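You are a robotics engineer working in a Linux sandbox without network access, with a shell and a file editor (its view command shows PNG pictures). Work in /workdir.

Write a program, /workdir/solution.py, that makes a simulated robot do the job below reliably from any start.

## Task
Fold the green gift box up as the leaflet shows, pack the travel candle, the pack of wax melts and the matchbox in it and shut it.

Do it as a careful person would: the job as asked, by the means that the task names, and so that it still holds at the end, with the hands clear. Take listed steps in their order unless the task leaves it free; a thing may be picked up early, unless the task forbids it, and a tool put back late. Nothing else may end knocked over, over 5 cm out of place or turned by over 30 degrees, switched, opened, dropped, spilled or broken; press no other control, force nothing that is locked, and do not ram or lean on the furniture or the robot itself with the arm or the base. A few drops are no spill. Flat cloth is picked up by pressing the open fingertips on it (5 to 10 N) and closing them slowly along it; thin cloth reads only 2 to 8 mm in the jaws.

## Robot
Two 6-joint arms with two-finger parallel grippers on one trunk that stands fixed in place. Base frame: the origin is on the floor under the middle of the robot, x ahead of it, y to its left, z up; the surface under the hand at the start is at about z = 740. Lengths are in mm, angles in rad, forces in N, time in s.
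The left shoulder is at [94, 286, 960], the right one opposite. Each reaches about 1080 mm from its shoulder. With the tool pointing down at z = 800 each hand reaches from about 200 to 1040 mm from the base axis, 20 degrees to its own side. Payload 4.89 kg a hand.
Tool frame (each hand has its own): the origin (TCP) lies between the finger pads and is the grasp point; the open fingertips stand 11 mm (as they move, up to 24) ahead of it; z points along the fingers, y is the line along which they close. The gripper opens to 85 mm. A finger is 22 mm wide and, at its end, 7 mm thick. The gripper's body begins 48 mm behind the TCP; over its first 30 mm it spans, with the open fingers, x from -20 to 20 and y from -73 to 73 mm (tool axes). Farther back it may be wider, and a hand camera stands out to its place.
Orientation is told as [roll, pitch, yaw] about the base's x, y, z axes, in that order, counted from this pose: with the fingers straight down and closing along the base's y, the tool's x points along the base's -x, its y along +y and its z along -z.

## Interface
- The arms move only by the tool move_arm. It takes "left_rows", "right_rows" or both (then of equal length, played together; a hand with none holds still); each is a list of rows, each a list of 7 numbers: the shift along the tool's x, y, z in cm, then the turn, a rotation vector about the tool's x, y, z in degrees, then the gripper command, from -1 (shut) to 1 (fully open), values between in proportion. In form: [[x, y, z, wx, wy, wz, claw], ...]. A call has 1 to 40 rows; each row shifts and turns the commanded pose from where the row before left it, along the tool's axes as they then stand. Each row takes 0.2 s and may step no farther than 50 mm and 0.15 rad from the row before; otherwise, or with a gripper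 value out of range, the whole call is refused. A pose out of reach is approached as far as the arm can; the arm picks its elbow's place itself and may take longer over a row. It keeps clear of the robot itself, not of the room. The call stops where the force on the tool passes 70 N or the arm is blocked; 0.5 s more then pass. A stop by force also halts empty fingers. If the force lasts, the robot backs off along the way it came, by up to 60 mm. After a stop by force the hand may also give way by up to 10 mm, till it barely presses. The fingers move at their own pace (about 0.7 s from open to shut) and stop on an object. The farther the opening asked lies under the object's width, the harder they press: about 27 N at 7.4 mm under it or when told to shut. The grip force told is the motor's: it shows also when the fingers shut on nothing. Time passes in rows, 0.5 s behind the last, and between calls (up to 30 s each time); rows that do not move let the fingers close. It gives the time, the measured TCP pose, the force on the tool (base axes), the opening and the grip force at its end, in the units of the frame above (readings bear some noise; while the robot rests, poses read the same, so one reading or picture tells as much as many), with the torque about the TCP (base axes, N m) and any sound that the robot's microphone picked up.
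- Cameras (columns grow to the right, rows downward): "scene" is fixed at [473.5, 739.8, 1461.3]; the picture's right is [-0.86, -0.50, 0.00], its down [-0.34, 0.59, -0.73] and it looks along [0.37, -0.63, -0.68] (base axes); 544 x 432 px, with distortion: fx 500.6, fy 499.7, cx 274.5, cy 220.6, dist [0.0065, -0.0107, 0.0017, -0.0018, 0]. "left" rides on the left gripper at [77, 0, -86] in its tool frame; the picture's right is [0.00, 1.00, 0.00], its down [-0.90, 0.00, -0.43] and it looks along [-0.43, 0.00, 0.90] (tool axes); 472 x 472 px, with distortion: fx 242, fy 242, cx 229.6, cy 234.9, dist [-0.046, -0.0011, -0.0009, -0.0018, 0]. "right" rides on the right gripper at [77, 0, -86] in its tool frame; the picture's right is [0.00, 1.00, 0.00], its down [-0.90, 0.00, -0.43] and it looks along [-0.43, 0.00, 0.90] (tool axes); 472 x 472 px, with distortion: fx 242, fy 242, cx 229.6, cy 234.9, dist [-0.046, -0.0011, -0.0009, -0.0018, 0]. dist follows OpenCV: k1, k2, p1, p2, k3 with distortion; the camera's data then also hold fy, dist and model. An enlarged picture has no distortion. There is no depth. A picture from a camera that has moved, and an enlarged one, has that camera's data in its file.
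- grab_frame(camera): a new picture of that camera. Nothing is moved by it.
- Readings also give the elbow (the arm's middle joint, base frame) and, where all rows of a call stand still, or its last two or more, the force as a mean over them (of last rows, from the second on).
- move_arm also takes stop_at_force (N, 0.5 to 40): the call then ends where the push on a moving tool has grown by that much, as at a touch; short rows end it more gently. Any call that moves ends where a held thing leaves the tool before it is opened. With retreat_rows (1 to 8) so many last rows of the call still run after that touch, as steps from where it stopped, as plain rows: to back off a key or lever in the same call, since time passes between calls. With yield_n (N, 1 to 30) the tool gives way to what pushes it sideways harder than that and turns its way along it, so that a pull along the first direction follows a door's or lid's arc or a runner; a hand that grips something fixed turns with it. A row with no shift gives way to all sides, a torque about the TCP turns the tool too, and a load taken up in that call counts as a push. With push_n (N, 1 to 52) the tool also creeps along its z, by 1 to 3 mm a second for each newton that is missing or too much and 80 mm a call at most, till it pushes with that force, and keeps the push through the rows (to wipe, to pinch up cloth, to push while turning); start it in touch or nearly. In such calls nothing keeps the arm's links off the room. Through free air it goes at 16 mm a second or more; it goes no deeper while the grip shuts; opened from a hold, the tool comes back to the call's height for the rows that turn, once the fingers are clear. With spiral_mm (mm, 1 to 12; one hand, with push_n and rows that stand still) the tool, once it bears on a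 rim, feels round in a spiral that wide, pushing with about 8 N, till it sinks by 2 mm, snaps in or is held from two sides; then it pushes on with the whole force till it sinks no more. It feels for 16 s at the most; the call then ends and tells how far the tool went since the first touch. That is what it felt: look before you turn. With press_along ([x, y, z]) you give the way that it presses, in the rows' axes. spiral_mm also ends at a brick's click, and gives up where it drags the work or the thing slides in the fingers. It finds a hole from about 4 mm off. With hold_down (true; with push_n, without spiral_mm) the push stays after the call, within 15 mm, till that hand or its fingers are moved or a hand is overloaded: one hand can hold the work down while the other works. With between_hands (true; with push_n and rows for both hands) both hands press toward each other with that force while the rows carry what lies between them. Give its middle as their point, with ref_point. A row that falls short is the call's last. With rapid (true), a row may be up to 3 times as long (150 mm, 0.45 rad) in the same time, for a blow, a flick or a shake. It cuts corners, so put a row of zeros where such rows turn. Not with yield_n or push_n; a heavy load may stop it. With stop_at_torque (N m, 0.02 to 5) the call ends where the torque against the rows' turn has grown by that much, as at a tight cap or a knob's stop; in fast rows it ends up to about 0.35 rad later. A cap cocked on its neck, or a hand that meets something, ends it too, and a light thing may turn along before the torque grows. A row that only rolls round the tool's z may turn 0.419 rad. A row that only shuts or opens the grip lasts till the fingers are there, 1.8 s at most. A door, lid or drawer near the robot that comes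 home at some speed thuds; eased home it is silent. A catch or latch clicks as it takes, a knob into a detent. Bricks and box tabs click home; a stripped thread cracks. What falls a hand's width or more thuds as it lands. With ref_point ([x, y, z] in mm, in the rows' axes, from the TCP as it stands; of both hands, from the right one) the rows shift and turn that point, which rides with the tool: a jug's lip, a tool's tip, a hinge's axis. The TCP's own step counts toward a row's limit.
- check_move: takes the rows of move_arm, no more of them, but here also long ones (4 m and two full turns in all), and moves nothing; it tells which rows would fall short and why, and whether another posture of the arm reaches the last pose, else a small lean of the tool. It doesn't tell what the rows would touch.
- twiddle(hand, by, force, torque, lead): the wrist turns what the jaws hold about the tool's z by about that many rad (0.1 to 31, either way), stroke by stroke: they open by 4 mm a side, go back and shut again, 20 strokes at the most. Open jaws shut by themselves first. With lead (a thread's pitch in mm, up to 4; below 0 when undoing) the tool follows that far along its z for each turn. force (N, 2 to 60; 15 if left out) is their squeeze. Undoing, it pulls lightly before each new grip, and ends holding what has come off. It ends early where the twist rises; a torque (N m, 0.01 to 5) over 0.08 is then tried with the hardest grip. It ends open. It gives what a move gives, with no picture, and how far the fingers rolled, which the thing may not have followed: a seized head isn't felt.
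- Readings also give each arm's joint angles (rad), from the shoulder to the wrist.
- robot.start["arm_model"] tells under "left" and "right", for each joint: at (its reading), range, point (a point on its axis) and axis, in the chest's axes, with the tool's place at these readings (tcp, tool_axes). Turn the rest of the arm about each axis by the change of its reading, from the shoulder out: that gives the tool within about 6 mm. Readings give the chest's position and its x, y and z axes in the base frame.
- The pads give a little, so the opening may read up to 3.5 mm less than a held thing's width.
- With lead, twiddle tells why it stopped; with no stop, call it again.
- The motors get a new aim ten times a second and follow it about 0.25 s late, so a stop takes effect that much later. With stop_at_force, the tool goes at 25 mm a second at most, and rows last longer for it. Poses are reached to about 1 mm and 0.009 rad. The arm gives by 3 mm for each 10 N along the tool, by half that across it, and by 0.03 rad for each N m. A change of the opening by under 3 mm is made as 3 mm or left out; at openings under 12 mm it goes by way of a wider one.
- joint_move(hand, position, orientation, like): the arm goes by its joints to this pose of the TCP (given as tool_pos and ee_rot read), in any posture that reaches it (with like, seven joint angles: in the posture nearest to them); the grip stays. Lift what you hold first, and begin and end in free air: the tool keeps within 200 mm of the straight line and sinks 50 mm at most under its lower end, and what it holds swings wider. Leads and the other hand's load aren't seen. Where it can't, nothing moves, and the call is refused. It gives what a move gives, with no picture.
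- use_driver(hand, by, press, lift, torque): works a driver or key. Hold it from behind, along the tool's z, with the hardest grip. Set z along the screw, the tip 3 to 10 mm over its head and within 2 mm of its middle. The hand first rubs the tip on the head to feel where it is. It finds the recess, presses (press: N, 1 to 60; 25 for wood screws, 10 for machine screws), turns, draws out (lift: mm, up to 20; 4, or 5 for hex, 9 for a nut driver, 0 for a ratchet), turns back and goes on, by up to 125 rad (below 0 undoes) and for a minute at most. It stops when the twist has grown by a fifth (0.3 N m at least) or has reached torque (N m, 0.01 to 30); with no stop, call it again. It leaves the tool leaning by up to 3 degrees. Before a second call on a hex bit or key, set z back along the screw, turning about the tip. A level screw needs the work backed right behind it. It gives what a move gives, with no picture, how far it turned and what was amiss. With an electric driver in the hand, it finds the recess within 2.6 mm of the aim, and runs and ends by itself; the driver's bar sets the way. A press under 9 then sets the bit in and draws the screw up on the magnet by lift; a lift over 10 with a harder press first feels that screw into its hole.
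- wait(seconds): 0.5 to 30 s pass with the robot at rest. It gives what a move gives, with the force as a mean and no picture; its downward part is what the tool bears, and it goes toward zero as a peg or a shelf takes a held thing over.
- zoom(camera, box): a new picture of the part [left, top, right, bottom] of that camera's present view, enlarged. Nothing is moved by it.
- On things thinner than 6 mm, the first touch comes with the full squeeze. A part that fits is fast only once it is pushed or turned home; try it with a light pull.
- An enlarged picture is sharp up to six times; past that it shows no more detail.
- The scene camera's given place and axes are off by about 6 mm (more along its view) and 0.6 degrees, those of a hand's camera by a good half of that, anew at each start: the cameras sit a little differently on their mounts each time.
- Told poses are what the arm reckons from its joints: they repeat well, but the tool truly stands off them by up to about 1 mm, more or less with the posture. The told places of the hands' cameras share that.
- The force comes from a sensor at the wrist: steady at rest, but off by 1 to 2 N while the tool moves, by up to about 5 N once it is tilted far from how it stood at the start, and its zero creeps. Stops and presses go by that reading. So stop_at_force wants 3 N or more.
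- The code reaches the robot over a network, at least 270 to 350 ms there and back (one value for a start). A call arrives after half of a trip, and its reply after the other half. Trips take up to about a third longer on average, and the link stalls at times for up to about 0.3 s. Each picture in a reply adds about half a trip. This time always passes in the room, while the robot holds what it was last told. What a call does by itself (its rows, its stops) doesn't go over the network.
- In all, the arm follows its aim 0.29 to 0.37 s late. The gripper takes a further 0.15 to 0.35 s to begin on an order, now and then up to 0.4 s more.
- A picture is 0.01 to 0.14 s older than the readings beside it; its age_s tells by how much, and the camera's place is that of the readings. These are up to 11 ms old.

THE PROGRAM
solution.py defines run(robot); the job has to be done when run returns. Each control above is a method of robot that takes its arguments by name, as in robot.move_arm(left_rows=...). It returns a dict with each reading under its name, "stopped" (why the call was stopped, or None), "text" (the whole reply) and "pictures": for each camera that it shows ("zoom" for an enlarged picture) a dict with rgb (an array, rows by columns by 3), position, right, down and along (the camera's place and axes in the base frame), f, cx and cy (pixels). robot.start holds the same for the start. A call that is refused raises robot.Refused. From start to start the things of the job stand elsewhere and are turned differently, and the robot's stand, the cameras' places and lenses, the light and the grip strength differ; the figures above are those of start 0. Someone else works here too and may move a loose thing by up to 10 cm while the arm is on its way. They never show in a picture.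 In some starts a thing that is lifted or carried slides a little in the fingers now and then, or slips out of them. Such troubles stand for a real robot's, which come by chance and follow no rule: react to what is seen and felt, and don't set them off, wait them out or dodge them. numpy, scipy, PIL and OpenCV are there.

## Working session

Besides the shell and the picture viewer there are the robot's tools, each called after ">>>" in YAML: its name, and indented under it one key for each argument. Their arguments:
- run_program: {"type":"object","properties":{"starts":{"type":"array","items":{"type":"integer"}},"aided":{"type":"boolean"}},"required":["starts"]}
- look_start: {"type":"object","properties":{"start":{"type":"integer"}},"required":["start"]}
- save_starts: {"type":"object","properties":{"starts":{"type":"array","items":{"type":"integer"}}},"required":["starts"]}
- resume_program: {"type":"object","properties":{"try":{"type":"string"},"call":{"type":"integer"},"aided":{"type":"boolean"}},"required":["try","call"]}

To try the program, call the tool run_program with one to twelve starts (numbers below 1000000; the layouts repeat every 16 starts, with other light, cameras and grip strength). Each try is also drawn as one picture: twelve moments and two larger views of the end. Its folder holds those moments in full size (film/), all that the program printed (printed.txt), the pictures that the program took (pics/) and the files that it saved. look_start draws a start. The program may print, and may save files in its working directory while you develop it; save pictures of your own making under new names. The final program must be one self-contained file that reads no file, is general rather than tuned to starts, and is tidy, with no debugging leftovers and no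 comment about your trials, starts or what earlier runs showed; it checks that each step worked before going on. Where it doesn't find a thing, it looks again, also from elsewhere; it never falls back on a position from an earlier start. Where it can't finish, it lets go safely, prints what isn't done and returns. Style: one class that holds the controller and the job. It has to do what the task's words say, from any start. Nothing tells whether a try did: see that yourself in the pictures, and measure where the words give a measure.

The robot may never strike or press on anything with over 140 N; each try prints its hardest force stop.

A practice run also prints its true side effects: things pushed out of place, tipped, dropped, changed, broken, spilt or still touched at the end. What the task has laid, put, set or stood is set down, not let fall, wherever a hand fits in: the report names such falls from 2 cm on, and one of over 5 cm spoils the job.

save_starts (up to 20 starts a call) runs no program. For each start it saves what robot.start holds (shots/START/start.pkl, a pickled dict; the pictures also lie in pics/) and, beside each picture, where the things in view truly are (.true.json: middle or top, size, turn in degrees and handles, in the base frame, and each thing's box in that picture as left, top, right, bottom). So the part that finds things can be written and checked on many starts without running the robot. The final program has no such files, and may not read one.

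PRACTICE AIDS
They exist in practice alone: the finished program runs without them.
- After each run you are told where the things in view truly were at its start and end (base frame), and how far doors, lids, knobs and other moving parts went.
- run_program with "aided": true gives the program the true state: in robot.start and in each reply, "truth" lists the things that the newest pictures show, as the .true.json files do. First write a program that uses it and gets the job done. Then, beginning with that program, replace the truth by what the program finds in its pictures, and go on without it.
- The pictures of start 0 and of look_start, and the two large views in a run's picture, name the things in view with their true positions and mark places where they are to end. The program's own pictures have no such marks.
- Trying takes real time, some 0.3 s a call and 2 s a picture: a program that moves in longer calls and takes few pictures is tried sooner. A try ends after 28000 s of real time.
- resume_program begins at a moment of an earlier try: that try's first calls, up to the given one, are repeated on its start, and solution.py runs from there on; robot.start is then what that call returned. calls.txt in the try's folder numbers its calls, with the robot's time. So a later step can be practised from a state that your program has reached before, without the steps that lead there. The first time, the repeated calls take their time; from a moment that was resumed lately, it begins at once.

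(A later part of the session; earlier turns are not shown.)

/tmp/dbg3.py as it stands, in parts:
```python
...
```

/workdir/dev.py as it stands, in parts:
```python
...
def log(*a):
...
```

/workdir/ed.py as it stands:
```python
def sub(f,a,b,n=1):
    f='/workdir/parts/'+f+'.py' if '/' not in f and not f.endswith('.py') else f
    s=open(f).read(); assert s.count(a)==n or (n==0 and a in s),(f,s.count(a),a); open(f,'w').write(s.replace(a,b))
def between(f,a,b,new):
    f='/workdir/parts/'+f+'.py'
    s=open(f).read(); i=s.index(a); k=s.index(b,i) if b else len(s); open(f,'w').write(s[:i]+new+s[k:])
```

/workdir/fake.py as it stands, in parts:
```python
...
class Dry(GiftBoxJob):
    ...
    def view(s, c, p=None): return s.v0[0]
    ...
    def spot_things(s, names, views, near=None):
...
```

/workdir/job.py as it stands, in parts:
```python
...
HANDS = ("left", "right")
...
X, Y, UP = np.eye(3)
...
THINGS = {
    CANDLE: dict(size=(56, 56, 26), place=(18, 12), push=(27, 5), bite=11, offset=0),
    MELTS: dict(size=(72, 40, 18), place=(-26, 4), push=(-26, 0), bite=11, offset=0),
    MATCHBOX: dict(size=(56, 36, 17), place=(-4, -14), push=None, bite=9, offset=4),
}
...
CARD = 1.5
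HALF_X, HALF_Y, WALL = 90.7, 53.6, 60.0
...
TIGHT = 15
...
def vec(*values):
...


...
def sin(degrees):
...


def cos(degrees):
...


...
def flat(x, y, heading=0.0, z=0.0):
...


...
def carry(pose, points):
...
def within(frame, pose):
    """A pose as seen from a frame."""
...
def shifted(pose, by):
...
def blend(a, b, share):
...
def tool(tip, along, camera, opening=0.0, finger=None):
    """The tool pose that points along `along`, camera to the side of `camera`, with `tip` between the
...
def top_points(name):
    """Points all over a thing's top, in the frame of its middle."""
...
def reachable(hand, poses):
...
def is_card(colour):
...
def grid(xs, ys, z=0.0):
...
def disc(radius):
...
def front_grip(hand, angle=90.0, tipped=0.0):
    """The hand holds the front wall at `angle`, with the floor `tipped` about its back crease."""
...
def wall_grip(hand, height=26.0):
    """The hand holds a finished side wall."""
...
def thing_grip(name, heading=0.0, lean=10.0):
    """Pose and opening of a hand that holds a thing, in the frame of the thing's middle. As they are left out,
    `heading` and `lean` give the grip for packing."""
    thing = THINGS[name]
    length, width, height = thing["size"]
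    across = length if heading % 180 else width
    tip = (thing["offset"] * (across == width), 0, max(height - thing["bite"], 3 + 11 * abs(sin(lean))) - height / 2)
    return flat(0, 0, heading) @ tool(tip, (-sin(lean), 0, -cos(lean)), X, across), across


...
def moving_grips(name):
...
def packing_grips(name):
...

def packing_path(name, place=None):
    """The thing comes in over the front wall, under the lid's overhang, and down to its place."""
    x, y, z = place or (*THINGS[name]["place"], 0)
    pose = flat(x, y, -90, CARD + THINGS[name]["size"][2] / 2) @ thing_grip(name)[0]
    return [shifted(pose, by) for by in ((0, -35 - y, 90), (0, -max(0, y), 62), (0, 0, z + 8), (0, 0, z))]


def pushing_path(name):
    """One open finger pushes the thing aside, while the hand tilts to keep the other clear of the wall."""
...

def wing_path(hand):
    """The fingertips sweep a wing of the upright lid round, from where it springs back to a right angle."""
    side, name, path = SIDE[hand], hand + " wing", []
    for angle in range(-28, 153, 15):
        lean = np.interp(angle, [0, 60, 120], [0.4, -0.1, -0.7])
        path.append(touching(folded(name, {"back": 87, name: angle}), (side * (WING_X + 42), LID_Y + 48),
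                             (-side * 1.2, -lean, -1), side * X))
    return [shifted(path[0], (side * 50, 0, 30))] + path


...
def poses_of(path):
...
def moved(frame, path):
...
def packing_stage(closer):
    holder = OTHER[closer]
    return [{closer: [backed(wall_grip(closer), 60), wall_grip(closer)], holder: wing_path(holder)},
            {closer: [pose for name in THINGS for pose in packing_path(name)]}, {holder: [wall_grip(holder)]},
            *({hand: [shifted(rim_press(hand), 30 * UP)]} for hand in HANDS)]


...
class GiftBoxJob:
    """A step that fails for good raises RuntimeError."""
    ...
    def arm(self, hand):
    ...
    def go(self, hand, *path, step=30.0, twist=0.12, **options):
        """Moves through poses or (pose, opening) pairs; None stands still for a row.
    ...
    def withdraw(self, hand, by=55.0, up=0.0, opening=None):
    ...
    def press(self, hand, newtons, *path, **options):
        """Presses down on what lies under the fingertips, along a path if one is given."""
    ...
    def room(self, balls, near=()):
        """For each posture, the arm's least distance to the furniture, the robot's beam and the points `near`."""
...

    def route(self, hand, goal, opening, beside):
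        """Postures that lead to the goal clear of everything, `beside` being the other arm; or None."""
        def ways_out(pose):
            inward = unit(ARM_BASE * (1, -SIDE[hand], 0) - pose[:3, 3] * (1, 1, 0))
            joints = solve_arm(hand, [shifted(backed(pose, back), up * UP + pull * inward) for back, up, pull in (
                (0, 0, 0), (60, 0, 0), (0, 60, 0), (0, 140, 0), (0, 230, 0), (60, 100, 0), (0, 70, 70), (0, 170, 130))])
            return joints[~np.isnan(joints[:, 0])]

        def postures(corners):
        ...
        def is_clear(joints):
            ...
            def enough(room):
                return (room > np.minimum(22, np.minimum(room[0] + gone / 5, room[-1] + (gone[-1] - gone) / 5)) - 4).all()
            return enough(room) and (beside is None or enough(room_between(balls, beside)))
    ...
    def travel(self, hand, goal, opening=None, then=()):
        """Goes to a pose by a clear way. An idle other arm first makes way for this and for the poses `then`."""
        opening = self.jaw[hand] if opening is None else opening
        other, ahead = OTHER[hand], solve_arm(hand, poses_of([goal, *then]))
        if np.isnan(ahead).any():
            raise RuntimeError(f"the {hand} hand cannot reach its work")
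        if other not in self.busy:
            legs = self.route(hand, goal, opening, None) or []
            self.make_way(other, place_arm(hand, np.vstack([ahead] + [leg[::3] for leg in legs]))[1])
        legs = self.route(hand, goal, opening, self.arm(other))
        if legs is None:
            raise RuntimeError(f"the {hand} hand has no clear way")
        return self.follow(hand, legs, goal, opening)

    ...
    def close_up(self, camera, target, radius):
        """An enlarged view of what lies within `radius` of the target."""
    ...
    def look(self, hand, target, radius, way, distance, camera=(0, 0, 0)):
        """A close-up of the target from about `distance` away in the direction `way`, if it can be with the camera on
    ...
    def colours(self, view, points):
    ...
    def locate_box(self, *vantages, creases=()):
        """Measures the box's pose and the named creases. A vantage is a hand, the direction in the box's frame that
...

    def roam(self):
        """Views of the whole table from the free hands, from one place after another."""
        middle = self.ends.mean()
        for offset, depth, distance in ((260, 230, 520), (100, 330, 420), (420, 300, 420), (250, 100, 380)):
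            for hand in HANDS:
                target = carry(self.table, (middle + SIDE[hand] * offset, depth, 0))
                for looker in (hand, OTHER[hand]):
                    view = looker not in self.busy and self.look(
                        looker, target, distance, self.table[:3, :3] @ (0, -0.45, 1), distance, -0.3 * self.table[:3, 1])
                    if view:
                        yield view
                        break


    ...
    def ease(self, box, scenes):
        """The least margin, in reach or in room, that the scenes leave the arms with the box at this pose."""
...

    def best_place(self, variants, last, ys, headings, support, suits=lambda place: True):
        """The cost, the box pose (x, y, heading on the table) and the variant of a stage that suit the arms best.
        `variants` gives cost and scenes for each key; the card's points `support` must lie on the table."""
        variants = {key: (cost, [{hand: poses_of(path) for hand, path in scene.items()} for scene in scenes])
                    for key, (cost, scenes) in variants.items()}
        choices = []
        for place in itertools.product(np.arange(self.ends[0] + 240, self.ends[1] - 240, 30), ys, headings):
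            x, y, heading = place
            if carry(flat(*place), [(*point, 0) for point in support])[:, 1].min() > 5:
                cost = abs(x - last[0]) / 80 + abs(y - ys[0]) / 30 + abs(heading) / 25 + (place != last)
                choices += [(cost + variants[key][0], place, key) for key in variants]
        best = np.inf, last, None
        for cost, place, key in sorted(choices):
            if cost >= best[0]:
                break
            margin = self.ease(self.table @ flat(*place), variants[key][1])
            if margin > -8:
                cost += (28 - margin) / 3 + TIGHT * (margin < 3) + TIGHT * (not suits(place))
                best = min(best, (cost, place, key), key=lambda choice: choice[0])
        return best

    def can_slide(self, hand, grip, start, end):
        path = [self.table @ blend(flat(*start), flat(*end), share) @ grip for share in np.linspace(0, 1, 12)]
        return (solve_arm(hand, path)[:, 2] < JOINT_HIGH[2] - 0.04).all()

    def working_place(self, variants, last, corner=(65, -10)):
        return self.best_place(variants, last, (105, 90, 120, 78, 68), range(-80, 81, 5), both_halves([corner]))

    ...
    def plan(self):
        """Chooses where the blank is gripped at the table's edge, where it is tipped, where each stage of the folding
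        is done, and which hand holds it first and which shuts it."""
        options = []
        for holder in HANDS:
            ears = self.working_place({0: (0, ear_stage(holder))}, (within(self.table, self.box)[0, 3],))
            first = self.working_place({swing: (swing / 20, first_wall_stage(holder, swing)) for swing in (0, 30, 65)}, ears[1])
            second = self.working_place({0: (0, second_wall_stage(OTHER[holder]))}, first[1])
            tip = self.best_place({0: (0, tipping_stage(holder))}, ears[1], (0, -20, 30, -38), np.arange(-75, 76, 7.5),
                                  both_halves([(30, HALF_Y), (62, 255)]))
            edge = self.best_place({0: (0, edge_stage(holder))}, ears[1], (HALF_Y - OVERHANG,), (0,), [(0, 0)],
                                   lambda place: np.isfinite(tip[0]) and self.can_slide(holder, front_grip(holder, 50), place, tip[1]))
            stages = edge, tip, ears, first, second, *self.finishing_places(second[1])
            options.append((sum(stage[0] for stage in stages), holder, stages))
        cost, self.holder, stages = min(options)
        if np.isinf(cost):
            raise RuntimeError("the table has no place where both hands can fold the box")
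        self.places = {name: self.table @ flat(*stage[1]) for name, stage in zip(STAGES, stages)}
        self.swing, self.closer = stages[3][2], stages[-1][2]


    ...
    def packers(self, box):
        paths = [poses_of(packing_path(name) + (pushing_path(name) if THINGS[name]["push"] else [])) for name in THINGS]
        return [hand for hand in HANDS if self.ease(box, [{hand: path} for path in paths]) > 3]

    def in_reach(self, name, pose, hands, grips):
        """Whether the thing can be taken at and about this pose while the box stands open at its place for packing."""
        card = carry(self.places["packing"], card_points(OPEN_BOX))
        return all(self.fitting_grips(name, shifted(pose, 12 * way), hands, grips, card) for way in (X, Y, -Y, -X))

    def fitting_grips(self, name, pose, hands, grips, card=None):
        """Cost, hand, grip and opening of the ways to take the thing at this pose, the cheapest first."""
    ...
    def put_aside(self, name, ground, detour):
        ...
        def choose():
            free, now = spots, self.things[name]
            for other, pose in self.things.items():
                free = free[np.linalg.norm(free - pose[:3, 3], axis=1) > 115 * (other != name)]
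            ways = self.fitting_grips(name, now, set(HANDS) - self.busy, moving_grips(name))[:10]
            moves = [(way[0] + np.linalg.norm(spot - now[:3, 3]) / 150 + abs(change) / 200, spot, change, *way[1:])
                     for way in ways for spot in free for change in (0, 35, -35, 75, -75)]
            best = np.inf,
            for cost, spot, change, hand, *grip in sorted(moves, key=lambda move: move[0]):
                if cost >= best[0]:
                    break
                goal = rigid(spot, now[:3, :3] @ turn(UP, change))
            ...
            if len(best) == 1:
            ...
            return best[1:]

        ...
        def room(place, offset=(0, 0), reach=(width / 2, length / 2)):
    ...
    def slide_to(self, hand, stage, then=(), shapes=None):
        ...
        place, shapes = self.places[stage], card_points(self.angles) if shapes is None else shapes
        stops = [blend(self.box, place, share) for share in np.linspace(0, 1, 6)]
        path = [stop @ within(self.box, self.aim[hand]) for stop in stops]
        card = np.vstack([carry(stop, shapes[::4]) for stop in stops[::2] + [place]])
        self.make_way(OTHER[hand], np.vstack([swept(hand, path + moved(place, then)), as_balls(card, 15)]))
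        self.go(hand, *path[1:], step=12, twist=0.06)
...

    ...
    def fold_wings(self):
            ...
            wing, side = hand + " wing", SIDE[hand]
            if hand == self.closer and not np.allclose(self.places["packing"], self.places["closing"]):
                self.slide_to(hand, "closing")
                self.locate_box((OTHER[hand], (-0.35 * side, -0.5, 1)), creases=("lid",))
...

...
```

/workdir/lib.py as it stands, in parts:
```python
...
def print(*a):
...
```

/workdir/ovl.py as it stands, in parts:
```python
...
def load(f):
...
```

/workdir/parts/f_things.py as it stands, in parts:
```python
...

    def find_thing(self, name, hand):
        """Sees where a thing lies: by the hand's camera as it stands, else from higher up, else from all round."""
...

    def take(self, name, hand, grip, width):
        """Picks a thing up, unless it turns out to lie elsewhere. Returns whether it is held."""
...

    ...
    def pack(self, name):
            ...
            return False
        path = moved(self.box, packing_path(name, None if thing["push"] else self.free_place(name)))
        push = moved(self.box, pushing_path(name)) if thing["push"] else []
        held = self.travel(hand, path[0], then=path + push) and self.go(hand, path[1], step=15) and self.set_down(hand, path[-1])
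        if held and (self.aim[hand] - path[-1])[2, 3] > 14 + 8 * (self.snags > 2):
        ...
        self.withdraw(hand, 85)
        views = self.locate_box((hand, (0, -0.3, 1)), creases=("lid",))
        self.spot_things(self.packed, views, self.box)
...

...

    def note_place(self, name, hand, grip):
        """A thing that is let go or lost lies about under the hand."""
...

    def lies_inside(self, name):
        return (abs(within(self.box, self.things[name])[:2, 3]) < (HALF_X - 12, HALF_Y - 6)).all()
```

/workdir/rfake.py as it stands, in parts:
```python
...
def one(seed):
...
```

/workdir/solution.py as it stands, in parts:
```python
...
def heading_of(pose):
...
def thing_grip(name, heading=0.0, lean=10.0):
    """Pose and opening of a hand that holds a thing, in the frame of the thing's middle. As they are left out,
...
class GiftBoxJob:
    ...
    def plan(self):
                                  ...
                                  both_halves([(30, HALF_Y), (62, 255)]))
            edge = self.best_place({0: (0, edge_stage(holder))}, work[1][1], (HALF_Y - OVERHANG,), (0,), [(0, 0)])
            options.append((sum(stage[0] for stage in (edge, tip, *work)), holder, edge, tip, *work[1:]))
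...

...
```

```bash
cd /workdir && python3 - <<'E'
from ed import *
between('e_plan','    def can_slide(','    def working_place(','')
sub('e_plan',''', [(0, 0)],
                                   lambda place: np.isfinite(tip[0]) and self.can_slide(holder, front_grip(holder, 50), place, tip[1]))''',''', [(0, 0)])''')
sub('e_plan',', suits=lambda place: True','')
sub('e_plan',' + TIGHT * (not suits(place))','')
sub('g_fold','''        stops = [blend(self.box, place, share) for share in np.linspace(0, 1, 6)]
        path = [stop @ within(self.box, self.aim[hand]) for stop in stops]
        card = np.vstack([carry(stop, shapes[::4]) for stop in stops[::2] + [place]])
''','''        for bulge in (0, 30, 60, 90):
            # A straight way may pass too close to the shoulder.
            stops = [shifted(blend(self.box, place, share), bulge * sin(180 * share) * self.table[:3, 1])
                     for share in np.linspace(0, 1, 7)]
            path = [stop @ within(self.box, self.aim[hand]) for stop in stops]
            if reachable(hand, path[1:-1]):
                break
        card = np.vstack([carry(stop, shapes[::4]) for stop in stops[::2]])
''')
sub('f_things','''        paths = [poses_of(packing_path(name) + (pushing_path(name) if THINGS[name]["push"] else [])) for name in THINGS]
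        return [hand for hand in HANDS if self.ease(box, [{hand: path} for path in paths]) > 3]
''','''        return [hand for hand in HANDS if hand == self.closer or self.ease(box, [{hand: path} for path in packing_paths()]) > 3]
''')
sub('b_paths','''def wing_path(hand):''','''def packing_paths():
    return [np.array(packing_path(name) + ([pose for pose, _ in pushing_path(name)] if thing["push"] else []))
            for name, thing in THINGS.items()]


def wing_path(hand):''')
sub('b_paths','''            {closer: [pose for name in THINGS for pose in packing_path(name)]}, {holder: [wall_grip(holder)]},
''','''            {holder: [wall_grip(holder)]}, *({closer: path} for path in packing_paths()),
''')
sub('c_move','def route(self, hand, goal, opening, beside):','def route(self, hand, goal, opening, beside, margin=22):')
sub('c_move','np.minimum(22, np.minimum(room[0]','np.minimum(margin, np.minimum(room[0]')
sub('c_move','''        if legs is None:
            raise RuntimeError(f"the {hand} hand has no clear way")''','''        if legs is None and len(then):
            legs = self.route(hand, goal, opening, self.arm(other), 8)
        if legs is None:
            raise RuntimeError(f"the {hand} hand has no clear way")''')
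E
./build; python3 /tmp/dbg3.py 2016 2002 2010 2011 2>&1 | cut -c1-250
```

```text
2016 k1 rob(158,-612) takes 0 calls 6 cpu 4
   FAIL find the blank and the things ValueError('too many values to unpack (expected 2)') ['finishing_places:1177', 'packing_stage:570', 'packing_paths:480']
2002 k1 rob(219,-629) takes 0 calls 6 cpu 4
   FAIL find the blank and the things ValueError('too many values to unpack (expected 2)') ['finishing_places:1177', 'packing_stage:570', 'packing_paths:480']
2010 k1 rob(168,-623) takes 0 calls 6 cpu 4
   FAIL find the blank and the things ValueError('too many values to unpack (expected 2)') ['finishing_places:1177', 'packing_stage:570', 'packing_paths:480']
2011 k1 rob(222,-623) takes 0 calls 6 cpu 4
   FAIL find the blank and the things ValueError('too many values to unpack (expected 2)') ['finishing_places:1177', 'packing_stage:570', 'packing_paths:480']
```

```bash
cd /workdir && python3 - <<'E'
from ed import *
sub('b_paths','''    return [np.array(packing_path(name) + ([pose for pose, _ in pushing_path(name)] if thing["push"] else []))
            for name, thing in THINGS.items()]''','''    return [np.array(packing_path(name) + (pushing_path(name) if thing["push"] else [])) for name, thing in THINGS.items()]''')
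E
./build; python3 /tmp/dbg3.py 2016 2002 2010 2011 2>&1 | cut -c1-250
```

```text
(-120,26,0) (-0,0,53) (0,90,30) (-30,68,30) (-30,105,65) (90,90,35) (90,90,35) right right 65
(-60,26,0) (60,30,60) (60,90,35) (-60,68,40) (-60,90,65) (-60,105,50) (-60,90,20) right right 65
(-120,26,0) (30,0,53) (120,105,35) (-90,68,40) (-90,90,70) (90,90,35) (90,90,35) right right 65
(-60,26,0) (90,0,53) (90,105,35) (-30,68,40) (-30,90,60) (150,90,35) (150,90,35) right right 65
2016 k1 rob(158,-612) takes 4 calls 298 cpu 18
2002 k1 rob(219,-629) takes 12 calls 326 cpu 30
   FAIL pack the things RuntimeError('the travel candle does not get into the box') ['one:26', 'g:77', 'pack_things:1382']
2010 k1 rob(168,-623) takes 5 calls 335 cpu 22
2011 k1 rob(222,-623) takes 5 calls 319 cpu 20
```

```bash
cd /workdir && cat > /tmp/dbg4.py <<'E'
import sys; sys.path.insert(0,'/workdir')
import rfake
from fake import *
old=GiftBoxJob.put_aside; n=[0]
def pa(s,name,ground,detour):
    n[0]+=1
    if n[0]==4:
        P=s.packers(s.places['packing']); print(P,s.packers(s.box),s.angles,file=sys.stderr)
        for y in range(420,60,-50):
            print(y,' '.join('%d%d%d'%(s.in_reach(name,s.table@flat(x,y,0,13),P,packing_grips(name)),bool(s.fitting_grips(name,s.table@flat(x,y,0,13),P,packing_grips(name))),ground.query(carry(s.table,(x,y,0))[:2])[0]>80) for x in range(-420,450,50)),file=sys.stderr)
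        print(s.in_reach(name,s.things[name],P,packing_grips(name)),[(w[1],round(w[0],1)) for w in s.fitting_grips(name,s.things[name],HANDS,moving_grips(name))],{k:within(s.table,v)[:2,3] for k,v in s.things.items()},file=sys.stderr); raise SystemExit
    return old(s,name,ground,detour)
GiftBoxJob.put_aside=pa
print(rfake.one(2002)[0])
E
python3 /tmp/dbg4.py
```

```text
['right'] ['right'] {'front': 89, 'back': 90, 'lid': -0.5, 'left back ear': 90, 'left front ear': 90, 'right back ear': 90, 'right front ear': 90, 'right outer': 90, 'right rim': 90, 'right inner': 90, 'left outer': 90, 'left rim': 90, 'left inner': 90}
420 001 001 001 001 001 001 001 001 001 001 001 001 001 001 111 111 111 111
370 001 001 001 001 001 111 111 111 110 110 110 111 111 111 111 111 111 111
320 001 001 001 001 001 111 111 110 110 110 110 111 111 111 111 111 111 111
270 001 001 001 001 001 001 110 110 000 110 110 111 111 111 111 111 111 111
220 001 001 001 001 001 110 000 000 000 110 110 110 111 111 111 111 111 111
170 001 001 001 001 110 000 000 000 010 110 110 110 111 111 111 111 111 111
120 001 001 001 011 000 000 000 010 000 110 110 110 111 111 111 111 111 111
70 001 001 001 010 000 000 000 000 110 110 110 111 111 111 111 111 111 111
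True [('left', np.float64(1.5)), ('left', np.float64(1.5)), ('left', np.float64(1.5)), ('right', np.float64(1.9)), ('left', np.float64(3.0)), ('left', np.float64(3.2))] {'travel candle': array([-270.,  120.]), 'pack of wax melts': array([367.6, 217.6]), 'matchbox': array([330., 345.])}
```

```bash
cd /workdir && python3 - <<'E'
from ed import *
sub('f_things','for way in (X, Y, -Y, -X))','for way in (0 * X, X, Y, -Y, -X))')
sub('f_things','> 115 * (other != name)]','> (50 if other == name else 115)]')
E
./build; (time python3 rfake.py 2000 60) 2>&1 | grep -v "^$\|user\|sys"
```

```text
2014 k1 rob(160,-603) takes 4 calls 315 cpu 19
   72 ['slide_to:1561', 'raise_walls:1567', 'g:77', 'one:26'] {'right unreachable': (17, array([ 479., -343.,  776.]), array([-0.6,  0.7,  2.8,  3.9,  0.8, -2.1]))}
2038 k1 rob(154,-639) takes 4 calls 310 cpu 22
   63 ['slide_to:1561', 'raise_walls:1567', 'g:77', 'one:26'] {'right unreachable': (19, array([ 468., -419.,  776.]), array([-0.8,  0.6,  2.8,  3.5,  0.8, -2.5]))}
2050 k1 rob(128,-638) takes 6 calls 336 cpu 22
   88 ['slide_to:1561', 'raise_walls:1567', 'g:77', 'one:26'] {'right unreachable': (19, array([ 470., -416.,  776.]), array([-0.8,  0.6,  2.8,  3.5,  0.8, -2.5]))}
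2057 k1 rob(156,-607) takes 4 calls 306 cpu 19
   63 ['slide_to:1561', 'raise_walls:1567', 'g:77', 'one:26'] {'right unreachable': (17, array([ 479., -349.,  776.]), array([-0.6,  0.7,  2.8,  3.8,  0.8, -2.2]))}
4 of 60 flagged
real	8m46.964s
```

```bash
cd /workdir; (python3 rfake.py 1000 50; python3 rfake.py 3000 30) 2>&1 | cut -c1-260
```

```text
0 of 50 flagged
0 of 30 flagged
```

```bash
cd /workdir && grep -H -B3 -A4 "left the tool" runs/04[3-8]_start*/log.txt | grep -v "fit\[" | grep -i -B3 -A3 "take\|pack\|put_aside" | cut -c6-220 | head -90; grep -H "in hand" runs/04*/log.txt | cut -c6-120 | head -40
```

```text
043_start105/log.txt-[340] shut_lid<_run_code L LID=87 TUCK=93
043_start105/log.txt-[341] press<shut_lid L LID=91 TUCK=88

043_start111/log.txt-[20] travel<take R leaflet@1143,86,873,-91,0
043_start111/log.txt-   spot[21] True melts [-3.8  2.8] -1
043_start111/log.txt-[24] set_jaw<take R o=39.6/6N melts@872,-52,749,-111,0
043_start111/log.txt:[25] take<put_aside R STOP in row 3 (right hand): the held thing left the tool; t 
043_start111/log.txt-   spot[29] True melts [-4.   3.2] -1
043_start111/log.txt-[32] set_jaw<take R o=39.6/5N melts@868,-51,749,-111,0
043_start111/log.txt-[33] take<put_aside R melts@868,-51,784,-111,0
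043_start111/log.txt-[34] travel<put_aside R melts@689,-266,785,-111,0

045_start112/log.txt-[139] fold_side_walls<_run_code L B=88
045_start112/log.txt-[140] roll_inner_wall<fold_side_walls R Ri=13 Ro=90 Rt=73 box@691,206,741,-101,0

048_start131/log.txt-[217] press<press_rim R F=[-1.4 -0.6  8.2] !heard: click, click F=89 Ri=90 Rt=89

048_start132/log.txt-   spot[19] True matchbox [-3.1 -3.1] -0
048_start132/log.txt-[22] set_jaw<take R o=55.9/5N matchbox@665,-70,749,24,0
048_start132/log.txt-[23] take<take R matchbox@664,-71,784,24,0
048_start132/log.txt:[24] travel<put_aside R STOP in row 6 (right hand): the held thing left the tool; t matchbox@713,-130,748,22,0
048_start132/log.txt-    in hand [ -2.8  45.2 -95. ] tilt 0
048_start132/log.txt-   spot[27] True matchbox [-2.2 -3.2] -0
048_start132/log.txt-   spot[29] True matchbox [-3.  -2.9] -0
048_start132/log.txt-[32] set_jaw<take R o=55.9/6N matchbox@709,-131,749,22,0

048_start132/log.txt-[181] raise_side_wall<fold_side_walls L Lo=50
048_start132/log.txt-[183] roll_inner_wall<fold_side_walls L F=[-1.   3.9  6.8] Lbe=100 Li=12 Lo=91 Lt=72


048_start137/log.txt-   spot[8] True candle [-1.9  4. ] melts [ 0.6 15.9] 1 matchbox [-0.7 16.6] 3
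048_start137/log.txt-   spot[10] True melts [4.2 1.3] 0
048_start137/log.txt-[13] set_jaw<take R o=39.5/8N 
048_start137/log.txt:[14] take<take R STOP in row 3 (right hand): the held thing left the tool; t 
048_start137/log.txt-    in hand [ -4.9   0.4 -35.2] tilt 0
048_start137/log.txt-   spot[18] True melts [4.7 1.8] -0
048_start137/log.txt-[21] set_jaw<take R o=39.5/8N 
048_start137/log.txt-[22] take<take R melts@836,-109,784,22,0

048_start137/log.txt-[166] roll_inner_wall<fold_side_walls L Lbe=94 Li=44 Lt=98
048_start137/log.txt-[167] roll_inner_wall<fold_side_walls L Lfe=90 Li=52 Lt=102

048_start141/log.txt-=== 5 lock the side walls: call 216 t=650

048_start141/log.txt-   spot[273] True matchbox [-0.3  0.6] -0
048_start141/log.txt-[276] set_jaw<take R o=36.0/20N 
048_start141/log.txt-[277] take<take R matchbox@285,-714,784,38,0
048_start141/log.txt:[278] travel<pack R STOP in row 14 (right hand): the held thing left the tool;  matchbox@466,-568,748,118,0
048_start141/log.txt-    in hand [ -18.7   40.3 -108.1] tilt 0
048_start141/log.txt-   spot[283] True candle [ 0.1 -0.6] melts [1.6 0.5] -0
048_start141/log.txt-   spot[283] False matchbox [21.8 37.5] 10
048_start129/log.txt:    in hand [-3.5  1.2  2.6] tilt 0
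048_start132/log.txt:    in hand [ -2.8  45.2 -95. ] tilt 0
048_start137/log.txt:    in hand [ -4.9   0.4 -35.2] tilt 0
048_start137/log.txt:    in hand [-4.9  0.1  0.3] tilt 0
048_start139/log.txt:    in hand [-0.2  0.1 -4.4] tilt 4
048_start141/log.txt:    in hand [4.1 0.1 0.6] tilt 0
048_start141/log.txt:    in hand [ -18.7   40.3 -108.1] tilt 0
048_start142/log.txt:    in hand [-3.7 -0.4  0. ] tilt 0
048_start142/log.txt:    in hand [4.3 0.3 0.9] tilt 0
```

```bash
cd /workdir && python3 - <<'E'
from ed import *
sub('b_paths','''def packing_paths():''','''def nudging_path(name, start, end):
    """Shut fingertips come in under the lid's overhang and down on a thing, and slide it along the box's floor."""
    (x, y), top = np.minimum(start, (HALF_X, 14)), CARD + THINGS[name]["size"][2]
    spots = (x, -35, top + 80), (x, min(0, y), top + 50), (x, y, top + 7), (*((x, y) + end - start), top + 7)
    return [tool(spot, (0, sin(10), -cos(10)), -Y) for spot in spots]


def packing_paths():''')
between('f_things','    def find_thing(','    def take(','''    def seek_thing(self, name, hand):
        """Looks for a thing: by the hand's camera as it stands, then from higher up, then from all round."""
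        before = self.things[name]
        return (self.spot_things([name], [self.close_up(hand, before[:3, 3], 130)], before)
                or self.spot_things([name], [self.look(hand, before[:3, 3], 230, UP, 380)], before)
                or any(self.spot_things([name], [view, self.view("scene")]) for view in self.roam()))

    def find_thing(self, name, hand):
        if not self.seek_thing(name, hand):
            raise RuntimeError(f"the {name} is not to be seen")

''')
sub('f_things','''        path = moved(self.box, packing_path(name, None if thing["push"] else self.free_place(name)))
        push = moved(self.box, pushing_path(name)) if thing["push"] else []
''','''        place = self.free_place(name)
        path = moved(self.box, packing_path(name, place))
        push = moved(self.box, pushing_path(name)) if thing["push"] and place == (*thing["place"], 0) else []
''')
between('f_things','''        views = self.locate_box((hand, (0, -0.3, 1)), creases=("lid",))''','    def note_place(','''        return self.check_packed(name, hand)

    def check_packed(self, name, hand):
        """Returns whether the thing is in the box, and sees to it that it leaves room for the rest."""
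        for nudges_left in (2, 1, 0):
            views = self.locate_box((hand, (0, -0.3, 1)), creases=("lid",))
            self.spot_things(self.packed, views, self.box)
            if not self.spot_things([name], views, self.box) and not self.seek_thing(name, hand):
                if self.spot_tumbled(name, views[0]):
                    return True
                raise RuntimeError(f"the {name} is not to be seen")
            if (abs(within(self.box, self.things[name])[:2, 3]) > (HALF_X - 12, HALF_Y - 6)).any():
                return False
            if not (nudges_left and self.nudge(name, hand)):
                return True

    def nudge(self, name, hand):
        """Slides a thing that lies in the way of the next one or of the lid's flaps. Returns whether it did."""
        thing, lying = THINGS[name], within(self.box, self.things[name])
        at = lying[:2, 3]
        extent = abs(carry(lying, top_points(name))[:, :2] - at).max(0)
        goal = np.clip(np.add(thing["place"], thing["push"]) if thing["push"] else at, extent - (73, 43), (73, 50) - extent)
        if abs(goal - at)[0] < 8 and abs(at[0]) + extent[0] < 79 and at[1] - extent[1] > -48:
            return False
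        *approach, end = moved(self.box, nudging_path(name, at, goal))
        self.travel(hand, approach[0], 0, then=[*approach, end])
        self.go(hand, approach[1], step=15)
        lies_flat = self.go(hand, approach[2], step=4, stop_at_force=4)
        if lies_flat:
            self.press(hand, 5)
            self.press(hand, 5, shifted(end, (self.aim[hand] - end)[2, 3] * UP), step=5)
        self.withdraw(hand, 85)
        return lies_flat

    def packed_points(self):
        points = [carry(within(self.box, self.things[name]), top_points(name))[:, :2] for name in self.packed]
        return np.vstack(points + [(0, 4 * HALF_Y)])

    def free_place(self, name):
        """Where the thing and the fingers beside it have room among the packed things; else on the last of them."""
        (length, width, _), planned, taken = THINGS[name]["size"], THINGS[name]["place"], self.packed_points()

        def room(place, offset=(0, 0), reach=(width / 2, length / 2)):
            return (abs(taken - place - offset) - reach).max(1).min()

        def merit(place):
            fingers = room(place, (0, -THINGS[name]["offset"]), (width / 2 + 8, 12))
            return min(5, room(place)) + min(2.5, fingers) / 3 - np.hypot(*np.subtract(place, planned)) / 30

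        best = max(itertools.product(range(-28, 29), range(length // 2 - 42, 49 - length // 2, 2)), key=merit)
        if not self.packed or room(best) > 1 and self.snags < 2:
            return *best, 0
        beneath = self.packed[-1]
        return *np.clip(within(self.box, self.things[beneath])[:2, 3], (-46, -6), (46, 12)), THINGS[beneath]["size"][2]

''')
between('f_things','    def lies_inside(',None,'')
sub('d_see','''    def roam(self):''','''    def spot_tumbled(self, name, view):
        """Takes a patch in the box that is neither card nor a packed thing for a thing that has not landed flat."""
        cells = grid(np.arange(-78, 79, 2.0), np.arange(-44, 45, 2.0), 20)
        colour = self.colours(view, carry(self.box, cells))
        patch = ~is_card(colour) & (colour[..., 2] > 40) & (cKDTree(self.packed_points()).query(cells[..., :2])[0] > 10)
        patch = cv2.morphologyEx(np.uint8(patch), cv2.MORPH_OPEN, disc(2)) > 0
        if patch.sum() < 100:
            return False
        (x, y), sides, heading = cv2.minAreaRect(np.float32(cells[patch, :2]))
        self.things[name] = self.box @ flat(x, y, heading + 90 * (sides[0] < sides[1]), 20)
        return True

    def roam(self):''')
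sub('b_paths','''def packing_path(name, place=None):''','''def packing_path(name, place):''')
sub('b_paths','''    x, y, z = place or (*THINGS[name]["place"], 0)
''','''    x, y, z = place
''')
sub('b_paths','''    return [np.array(packing_path(name) + (pushing_path(name) if thing["push"] else [])) for name, thing in THINGS.items()]''',
'''    return [np.array(packing_path(name, (*thing["place"], 0)) + (pushing_path(name) if thing["push"] else []))
            for name, thing in THINGS.items()]''')
E
tail -12 parts/f_things.py; head -4 parts/g_fold.py; ./build; python3 fake.py 0 13; ls runs/048_start*/mark_6.pkl; grep -h "=== 6" runs/048_start*/log.txt
```

```text
        best = max(itertools.product(range(-28, 29), range(length // 2 - 42, 49 - length // 2, 2)), key=merit)
        if not self.packed or room(best) > 1 and self.snags < 2:
            return *best, 0
        beneath = self.packed[-1]
        return *np.clip(within(self.box, self.things[beneath])[:2, 3], (-46, -6), (46, 12)), THINGS[beneath]["size"][2]

    def note_place(self, name, hand, grip):
        """A thing that is let go or lost lies about under the hand."""
        pose = self.pose(hand) @ np.linalg.inv(grip)
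        self.things[name] = flat(*pose[:2, 3], heading_of(pose), self.things[name][2, 3])


    # ------------------------------------------------------------------ folding

    def steer(self, hand, grip, path):
== 0
   take candle left lean 10 w56 True   take melts left lean 10 w40 True   take matchbox right lean 12 w36 True   take matchbox left lean 10 w36 True   end right left 301 calls 51 pics 846 s; cpu 9
== 13
   take candle right lean 0 w56 True   take matchbox right lean 0 w56 True   take candle right lean 10 w56 True   take melts right lean 10 w40 True   take matchbox right lean 10 w36 True   end right right 336 calls 58 pics 923 s; cpu 18
runs/048_start128/mark_6.pkl
runs/048_start129/mark_6.pkl
runs/048_start130/mark_6.pkl
runs/048_start131/mark_6.pkl
runs/048_start132/mark_6.pkl
runs/048_start134/mark_6.pkl
runs/048_start135/mark_6.pkl
runs/048_start137/mark_6.pkl
runs/048_start139/mark_6.pkl
runs/048_start141/mark_6.pkl
runs/048_start142/mark_6.pkl
runs/048_start143/mark_6.pkl
=== 6 pack the things: call 184 t=559
=== 6 pack the things: call 213 t=606
=== 6 pack the things: call 184 t=545
=== 6 pack the things: call 223 t=638
=== 6 pack the things: call 216 t=618
=== 6 pack the things: call 196 t=574
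=== 6 pack the things: call 206 t=600
=== 6 pack the things: call 229 t=679
=== 6 pack the things: call 203 t=586
=== 6 pack the things: call 232 t=685
=== 6 pack the things: call 223 t=646
=== 6 pack the things: call 203 t=606
```

```bash
cd /workdir && cat > drop_solution.py <<'E'
import sys; sys.path.insert(0,'/workdir')
from dev import *
DROPS=eval(open('/workdir/drops.txt').read())
class Drop(Dev):
    def travel(s, hand, goal, opening=None, then=()):
        r=super().travel(hand, goal, opening, then); name=s.load[hand]
        if r and name in DROPS and len(then):
            x,y,z,h=DROPS.pop(name); w=s.jaw[hand]
            p=s.box@flat(x,y,-90+h,z)@thing_grip(name)[0]
            s.go(hand,p,None,None); s.load[hand]=None; s.go(hand,(None,85),None,None,None); s.go(hand,(None,w),None,None); s.load[hand]=name
            log('DROPPED',name); return False
        return r
    def nudge(s,name,hand):
        l=within(s.box,s.things[name]); r=super().nudge(name,hand); log('   nudge',name,l[:2,3],heading_of(l),r); return r
    def spot_tumbled(s,name,view):
        r=super().spot_tumbled(name,view); log('   tumbled',name,r,within(s.box,s.things[name])[:2,3]); return r
    def free_place(s,name):
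        r=super().free_place(name); log('   place',name,r); return r
def run(robot):
    j=Drop(robot,resume='048_start130:6'); j.places['packing']=j.places['closing']; j.run()
E
echo "{CANDLE:(-35,-20,100,0),MELTS:(-15,-12,100,25)}" > drops.txt; cp drop_solution.py solution.py
```

```text
(no output)
```

>>> resume_program:
  try: "048_start130"
  call: 184
  aided: true

```text
start 130: the program ran to its end; ended at 917 s after 188 calls; force stops 0; side effects: gift melts was dropped, not set down; pack of wax melts was let fall 8 cm into its place; picture: runs/050_start130/film.png
truly, at the start (base frame, mm): green gift box middle [767.0, 232.0, 741.0], turned -102.0 degrees; travel candle middle [928.0, 431.0, 753.0], turned 119.0 degrees; green gift box inside top [771.0, 231.0, 742.0], turned -102.0 degrees; pack of wax melts middle [805.0, -198.0, 749.0], turned -20.0 degrees; matchbox middle [907.0, -194.0, 748.0], turned 156.0 degrees; green gift box left front ear middle [711.0, 358.0, 741.0], turned to -0.0 degrees (shut 90.0, open 0.0); green gift box front wall middle [686.0, 249.0, 741.0], turned to 0.0 degrees (shut 90.0, open 0.0); green gift box left outer wall middle [792.0, 350.0, 741.0], turned to -0.0 degrees (shut 90.0, open 0.0); green gift box left wall top middle [799.0, 382.0, 741.0], turned to 0.0 degrees (shut 90.0, open 0.0); green gift box left inner wall middle [806.0, 413.0, 741.0], turned to 0.0 degrees (shut 90.0, open 0.0); green gift box right front ear middle [664.0, 139.0, 741.0], turned to -0.0 degrees (shut 90.0, open 0.0); green gift box left back ear middle [871.0, 324.0, 741.0], turned to 0.0 degrees (shut 90.0, open 0.0); green gift box right inner wall middle [729.0, 51.0, 741.0], turned to 0.0 degrees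 (shut 90.0, open 0.0); green gift box back wall middle [849.0, 215.0, 741.0], turned to -0.0 degrees (shut 90.0, open 0.0); green gift box right outer wall middle [742.0, 113.0, 741.0], turned to -0.0 degrees (shut 90.0, open 0.0); green gift box right wall top middle [736.0, 82.0, 741.0], turned to 0.0 degrees (shut 90.0, open 0.0)
truly, at the end (base frame, mm): green gift box middle [768.0, 176.0, 741.0], turned -104.0 degrees; travel candle middle [774.0, 131.0, 755.0], turned 75.0 degrees; green gift box inside top [772.0, 175.0, 742.0], turned -104.0 degrees; matchbox middle [754.0, -161.0, 748.0], turned 157.0 degrees; green gift box right lid wing middle [796.0, 61.0, 855.0], turned to 0.1 degrees (shut 90.0, open 0.0); green gift box right wall top middle [746.0, 90.0, 801.0], turned to 88.6 degrees (shut 90.0, open 0.0); green gift box right back ear middle [776.0, 83.0, 770.0], turned to 89.5 degrees (shut 90.0, open 0.0); green gift box right outer wall middle [746.0, 88.0, 771.0], turned to 89.5 degrees (shut 90.0, open 0.0); green gift box right inner wall middle [747.0, 93.0, 772.0], turned to 90.7 degrees (shut 90.0, open 0.0); green gift box right front ear middle [717.0, 97.0, 770.0], turned to 89.5 degrees (shut 90.0, open 0.0); green gift box left lid wing middle [847.0, 265.0, 855.0], turned to -0.4 degrees (shut 90.0, open 0.0); green gift box left wall top middle [789.0, 262.0, 801.0], turned to 88.4 degrees (shut 90.0, open 0.0); green gift box lid middle [821.0, 163.0, 853.0], turned to -0.5 degrees (shut 90.0, open 0.0); green gift box tuck flap middle [823.0, 162.0, 933.0], turned to 0.5 degrees (shut 90.0, open 0.0); green gift box left front ear middle [760.0, 269.0, 770.0], turned to 89.5 degrees (shut 90.0, open 0.0); green gift box left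 outer wall middle [790.0, 264.0, 771.0], turned to 89.5 degrees (shut 90.0, open 0.0)
truly, parts that move: green gift box left front ear turns from 90 (shut) to 0 (open) degrees: -0 at the start, -5 to 155.6 on the way, 89.5 at the end; green gift box front wall turns from 90 (shut) to 0 (open) degrees: 0 at the start, -15.7 to 142.2 on the way, 89.4 at the end; green gift box left outer wall turns from 90 (shut) to 0 (open) degrees: -0 at the start, -0.3 to 90.3 on the way, 89.5 at the end; green gift box left wall top turns from 90 (shut) to 0 (open) degrees: 0 at the start, 0 to 101.7 on the way, 88.4 at the end; green gift box left inner wall turns from 90 (shut) to 0 (open) degrees: 0 at the start, 0 to 95.5 on the way, 90.9 at the end; green gift box right front ear turns from 90 (shut) to 0 (open) degrees: -0 at the start, -5 to 154.6 on the way, 89.5 at the end; green gift box left back ear turns from 90 (shut) to 0 (open) degrees: 0 at the start, -0.1 to 160.4 on the way, 89.5 at the end; green gift box right inner wall turns from 90 (shut) to 0 (open) degrees: 0 at the start, 0 to 105.3 on the way, 90.7 at the end
Stopped, as the matchbox does not get into the box. Not done: pack the things; fold the lid's wings; fold the tuck flap; shut the lid.
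```

```bash
cd /workdir && cut -c1-170 runs/050_start130/log.txt | head -70; cat > ps.py <<'E'
import sys,glob,os
from PIL import Image, ImageDraw
d=glob.glob(f'runs/{sys.argv[1]}*')[0]; a,n=int(sys.argv[2]),int(sys.argv[3]); step=int(sys.argv[4]) if len(sys.argv)>4 else 1
z=sorted(glob.glob(d+'/pics/*_zoom.png'),key=lambda p:int(os.path.basename(p).split('_')[0]))[a::step][:n]
S=300; im=Image.new('RGB',(S*4,S*((len(z)+3)//4)))
for i,f in enumerate(z):
    p=Image.open(f).convert('RGB').resize((S,S)).point(lambda v:int(255*(v/255)**0.7)); ImageDraw.Draw(p).text((3,3),os.path.basename(f)[:3],fill=(255,255,0)); im.paste(p,(S*(i%4),S*(i//4)))
im.save('/tmp/a.png')
E
python3 ps.py 050 0 12
```

```text
=== 6 pack the things: call 184 t=545
[185] travel<travel L Lbe=90 Lt=88 Rbe=90 Rfe=90 Ri=91 Ro=90 Rt=89 box@737,134,741,-90,0 matchbox@907,-194,748,156,0 melts@805,-198,749,-20,0 candle@928,431,753,119,0
   spot[186] True candle [-0.8 -0.9]
[188] take<take L Lo=90
[189] set_jaw<take L o=56.4/17N 
[190] take<take L candle@928,431,787,119,0
   place travel candle (18, 12, 0)
[191] travel<travel L B=89 F=89 candle@703,115,844,89,0
[192] travel<pack L Lfe=90 Li=91 candle@717,168,839,89,0
[193] travel<pack L candle@717,168,755,88,0
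DROPPED travel candle
   fit[199] 2v q=0.89 err 0.9,-0.2,0.1 LID -1/-0
   spot[199] True
   spot[199] True candle [-2.2 -0.4]
[204] press<nudge L candle@754,92,755,89,0
   nudge travel candle [-34.5 -22. ] 59.978208865219926 True
   fit[208] 2v q=0.89 err 1.0,-0.2,0.1 LID -1/-0
   spot[208] True
   spot[208] True candle [ 0.3 -0.5]
   nudge travel candle [41.5 17.5] 59.97917814469262 False
   spot[210] True melts [1.2 0.8] 0
[213] set_jaw<take R o=39.6/15N 
[214] take<take R melts@805,-198,783,-20,0
   place pack of wax melts (-26, 4, 0)
[216] travel<travel R melts@703,158,840,-180,0
[217] travel<pack R melts@726,148,839,-155,0
[218] travel<pack R !heard: thud melts@726,147,751,-155,0
DROPPED pack of wax melts
   fit[224] 2v q=0.85 err -0.0,-0.2,-0.2 LID -1/-0
   spot[224] True candle [-2.   2.3]
   spot[224] True melts [-0.2  0.6] -0
[229] press<nudge R box@752,157,741,-98,0 melts@742,172,751,-163,0 candle@763,113,755,81,0
   nudge pack of wax melts [-13.6 -11. ] -65.1719548581121 True
   fit[233] 2v q=0.89 err 0.5,-0.3,0.1 LID -0/-0
   spot[233] True candle [0.2 0.5]
   spot[233] True melts [0.8 0.2] 0
[238] press<nudge R box@768,176,741,-104,0 melts@760,191,751,-169,0 candle@774,131,755,75,0
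   nudge pack of wax melts [-14.3 -10.9] -64.98279234606403 True
   fit[242] 2v q=0.87 err 0.4,-0.1,0.1 LID -0/-0
   spot[242] True candle [-0.6  2.4]
   spot[242] True melts [0.2 1.1] -0
   spot[245] True matchbox [1.2 0.9] -0
[248] set_jaw<take R o=56.0/18N 
[249] take<take R matchbox@908,-194,783,156,0
[250] travel<travel R matchbox@928,-236,784,157,0 pillar candle@1220,-270,795,180,0
[251] set_down<put_aside R o=56.0/17N matchbox@928,-235,757,157,0
[252] set_down<put_aside R o=56.0/18N STOP in row 8 (right hand): the force on the tool changed b matchbox@928,-235,749,157,0
   spot[256] True matchbox [ 0.7 -0. ] -0
[259] set_jaw<take R o=56.0/18N 
[260] take<take R matchbox@929,-236,783,157,0
[261] travel<travel R matchbox@929,-185,783,157,0
[262] set_down<put_aside R o=56.0/17N matchbox@929,-185,757,157,0
[263] set_down<put_aside R o=56.0/17N STOP in row 8 (right hand): the force on the tool changed b matchbox@929,-185,749,157,0
[264] set_down<put_aside R o=56.0/17N 
   spot[268] True matchbox [0.4 0.2] -1
[271] set_jaw<take R o=56.0/16N 
[272] take<take R matchbox@929,-186,783,156,0
[273] travel<travel R matchbox@878,-186,784,157,0
[274] set_down<put_aside R o=56.0/17N matchbox@878,-186,757,157,0
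[275] set_down<put_aside R o=56.0/17N STOP in row 8 (right hand): the force on the tool changed b matchbox@878,-186,749,157,0
[276] set_down<put_aside R o=56.0/17N 
   spot[280] True matchbox [0.7 0.9] -0
[283] set_jaw<take R o=56.0/16N 
[284] take<take R matchbox@878,-186,784,157,0
[285] travel<travel R matchbox@878,-135,783,157,0
[286] set_down<put_aside R o=56.0/16N matchbox@878,-135,758,157,0
[287] set_down<put_aside R o=56.0/16N STOP in row 8 (right hand): the force on the tool changed b matchbox@878,-135,749,157,0
   spot[291] True matchbox [0.9 0.5] -0
[294] set_jaw<take R o=56.0/17N 
[295] take<take R matchbox@879,-135,783,157,0
```

View /tmp/a.png

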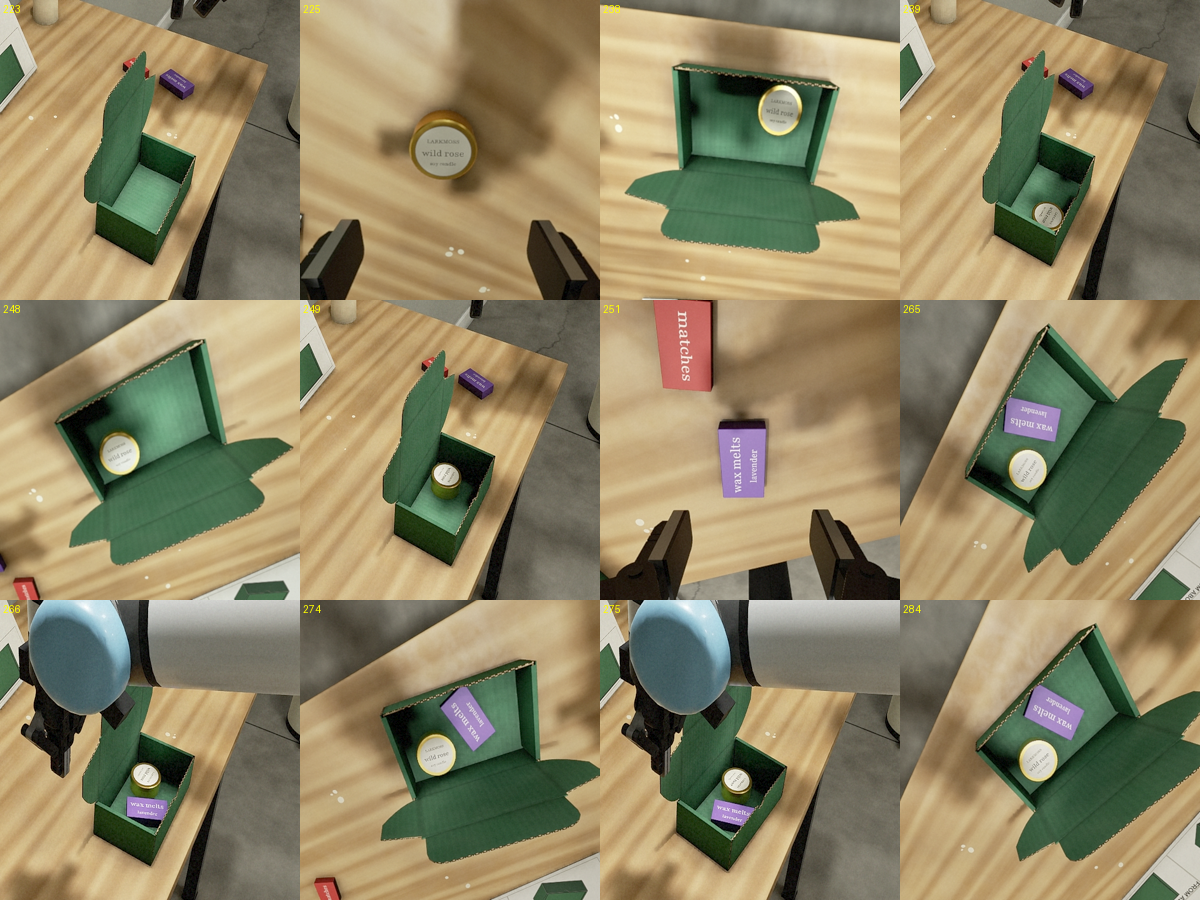

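```bash
cd /workdir && python3 - <<'E'
from ed import *
between('b_paths','def nudging_path(','def packing_paths():','''def nudging_path(spot, height, shift):
    """Shut fingertips come in over the front wall, go down to a spot in the box and slide along."""
    x, y = spot
    tips = (x, -35, 105), (x, min(0, y), 75), (x, y, height), (x + shift[0], y + shift[1], height)
    return [tool(tip, (0, sin(10), -cos(10)), -Y) for tip in tips]


''')
between('f_things','    def nudge(','    def packed_points(','''    def nudge(self, name, hand):
        """Moves a thing that lies in the way of the next one or of the lid's flaps: by a push from the side if the
        fingers fit in there, else by pressing on it. Returns whether it was tried."""
        thing, lying = THINGS[name], within(self.box, self.things[name])
        at, outline = lying[:2, 3], carry(lying, top_points(name))[:, :2]
        extent = abs(outline - at).max(0)
        goal = np.clip(np.add(thing["place"], thing["push"]) if thing["push"] else at, extent - (73, 43), (73, 50) - extent)
        if abs(goal - at)[0] < 8 and abs(at[0]) + extent[0] < 79 and at[1] - extent[1] > -48:
            return False
        side, y = np.sign(goal - at)[0], np.clip(at[1], -20, 14)
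        beside = vec(side * ((side * outline[abs(outline[:, 1] - y) < 12, 0]).min() - 18), y)
        pushing = abs(goal - at)[0] > 8 and abs(beside[0]) < 55 and (abs(self.packed_points() - beside) - (15, 13)).max(1).min() > 0
        if pushing:
            path = nudging_path(beside, 8, ((goal - at)[0] + 5 * side, 0))
        else:
            path = nudging_path((at[0], y), CARD + thing["size"][2] + 7, goal - at)
        path = moved(self.box, path)
        self.travel(hand, path[0], 0, then=path)
        self.go(hand, path[1], step=15)
        clear = self.go(hand, path[2], step=4, stop_at_force=4)
        if clear and pushing:
            self.go(hand, path[3], step=4, stop_at_force=6)
            self.go(hand, shifted(self.aim[hand], -6 * side * self.box[:3, 0]))
        elif clear:
            self.press(hand, 4)
            self.press(hand, 4, shifted(path[3], (self.aim[hand] - path[3])[2, 3] * UP), step=5)
        self.withdraw(hand, 85)
        return clear

''')
sub('f_things','''        thing = THINGS[name]
        ways = self.fitting_grips(name, self.things[name], self.packers(self.box)''','''        thing, self.places["packing"] = THINGS[name], self.box
        ways = self.fitting_grips(name, self.things[name], self.packers(self.box)''')
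sub('g_fold','''            if hand == self.closer and not np.allclose(self.places["packing"], self.places["closing"]):
''','''            off = within(self.places["closing"], self.box)
            if hand == self.closer and (np.hypot(*off[:2, 3]) > 20 or abs(heading_of(off)) > 8):
''')
E
./build; echo "{CANDLE:(5,-15,100,0),MELTS:(-15,-12,100,25),MATCHBOX:(20,-20,100,-20)}" > drops.txt
```

```text
(no output)
```

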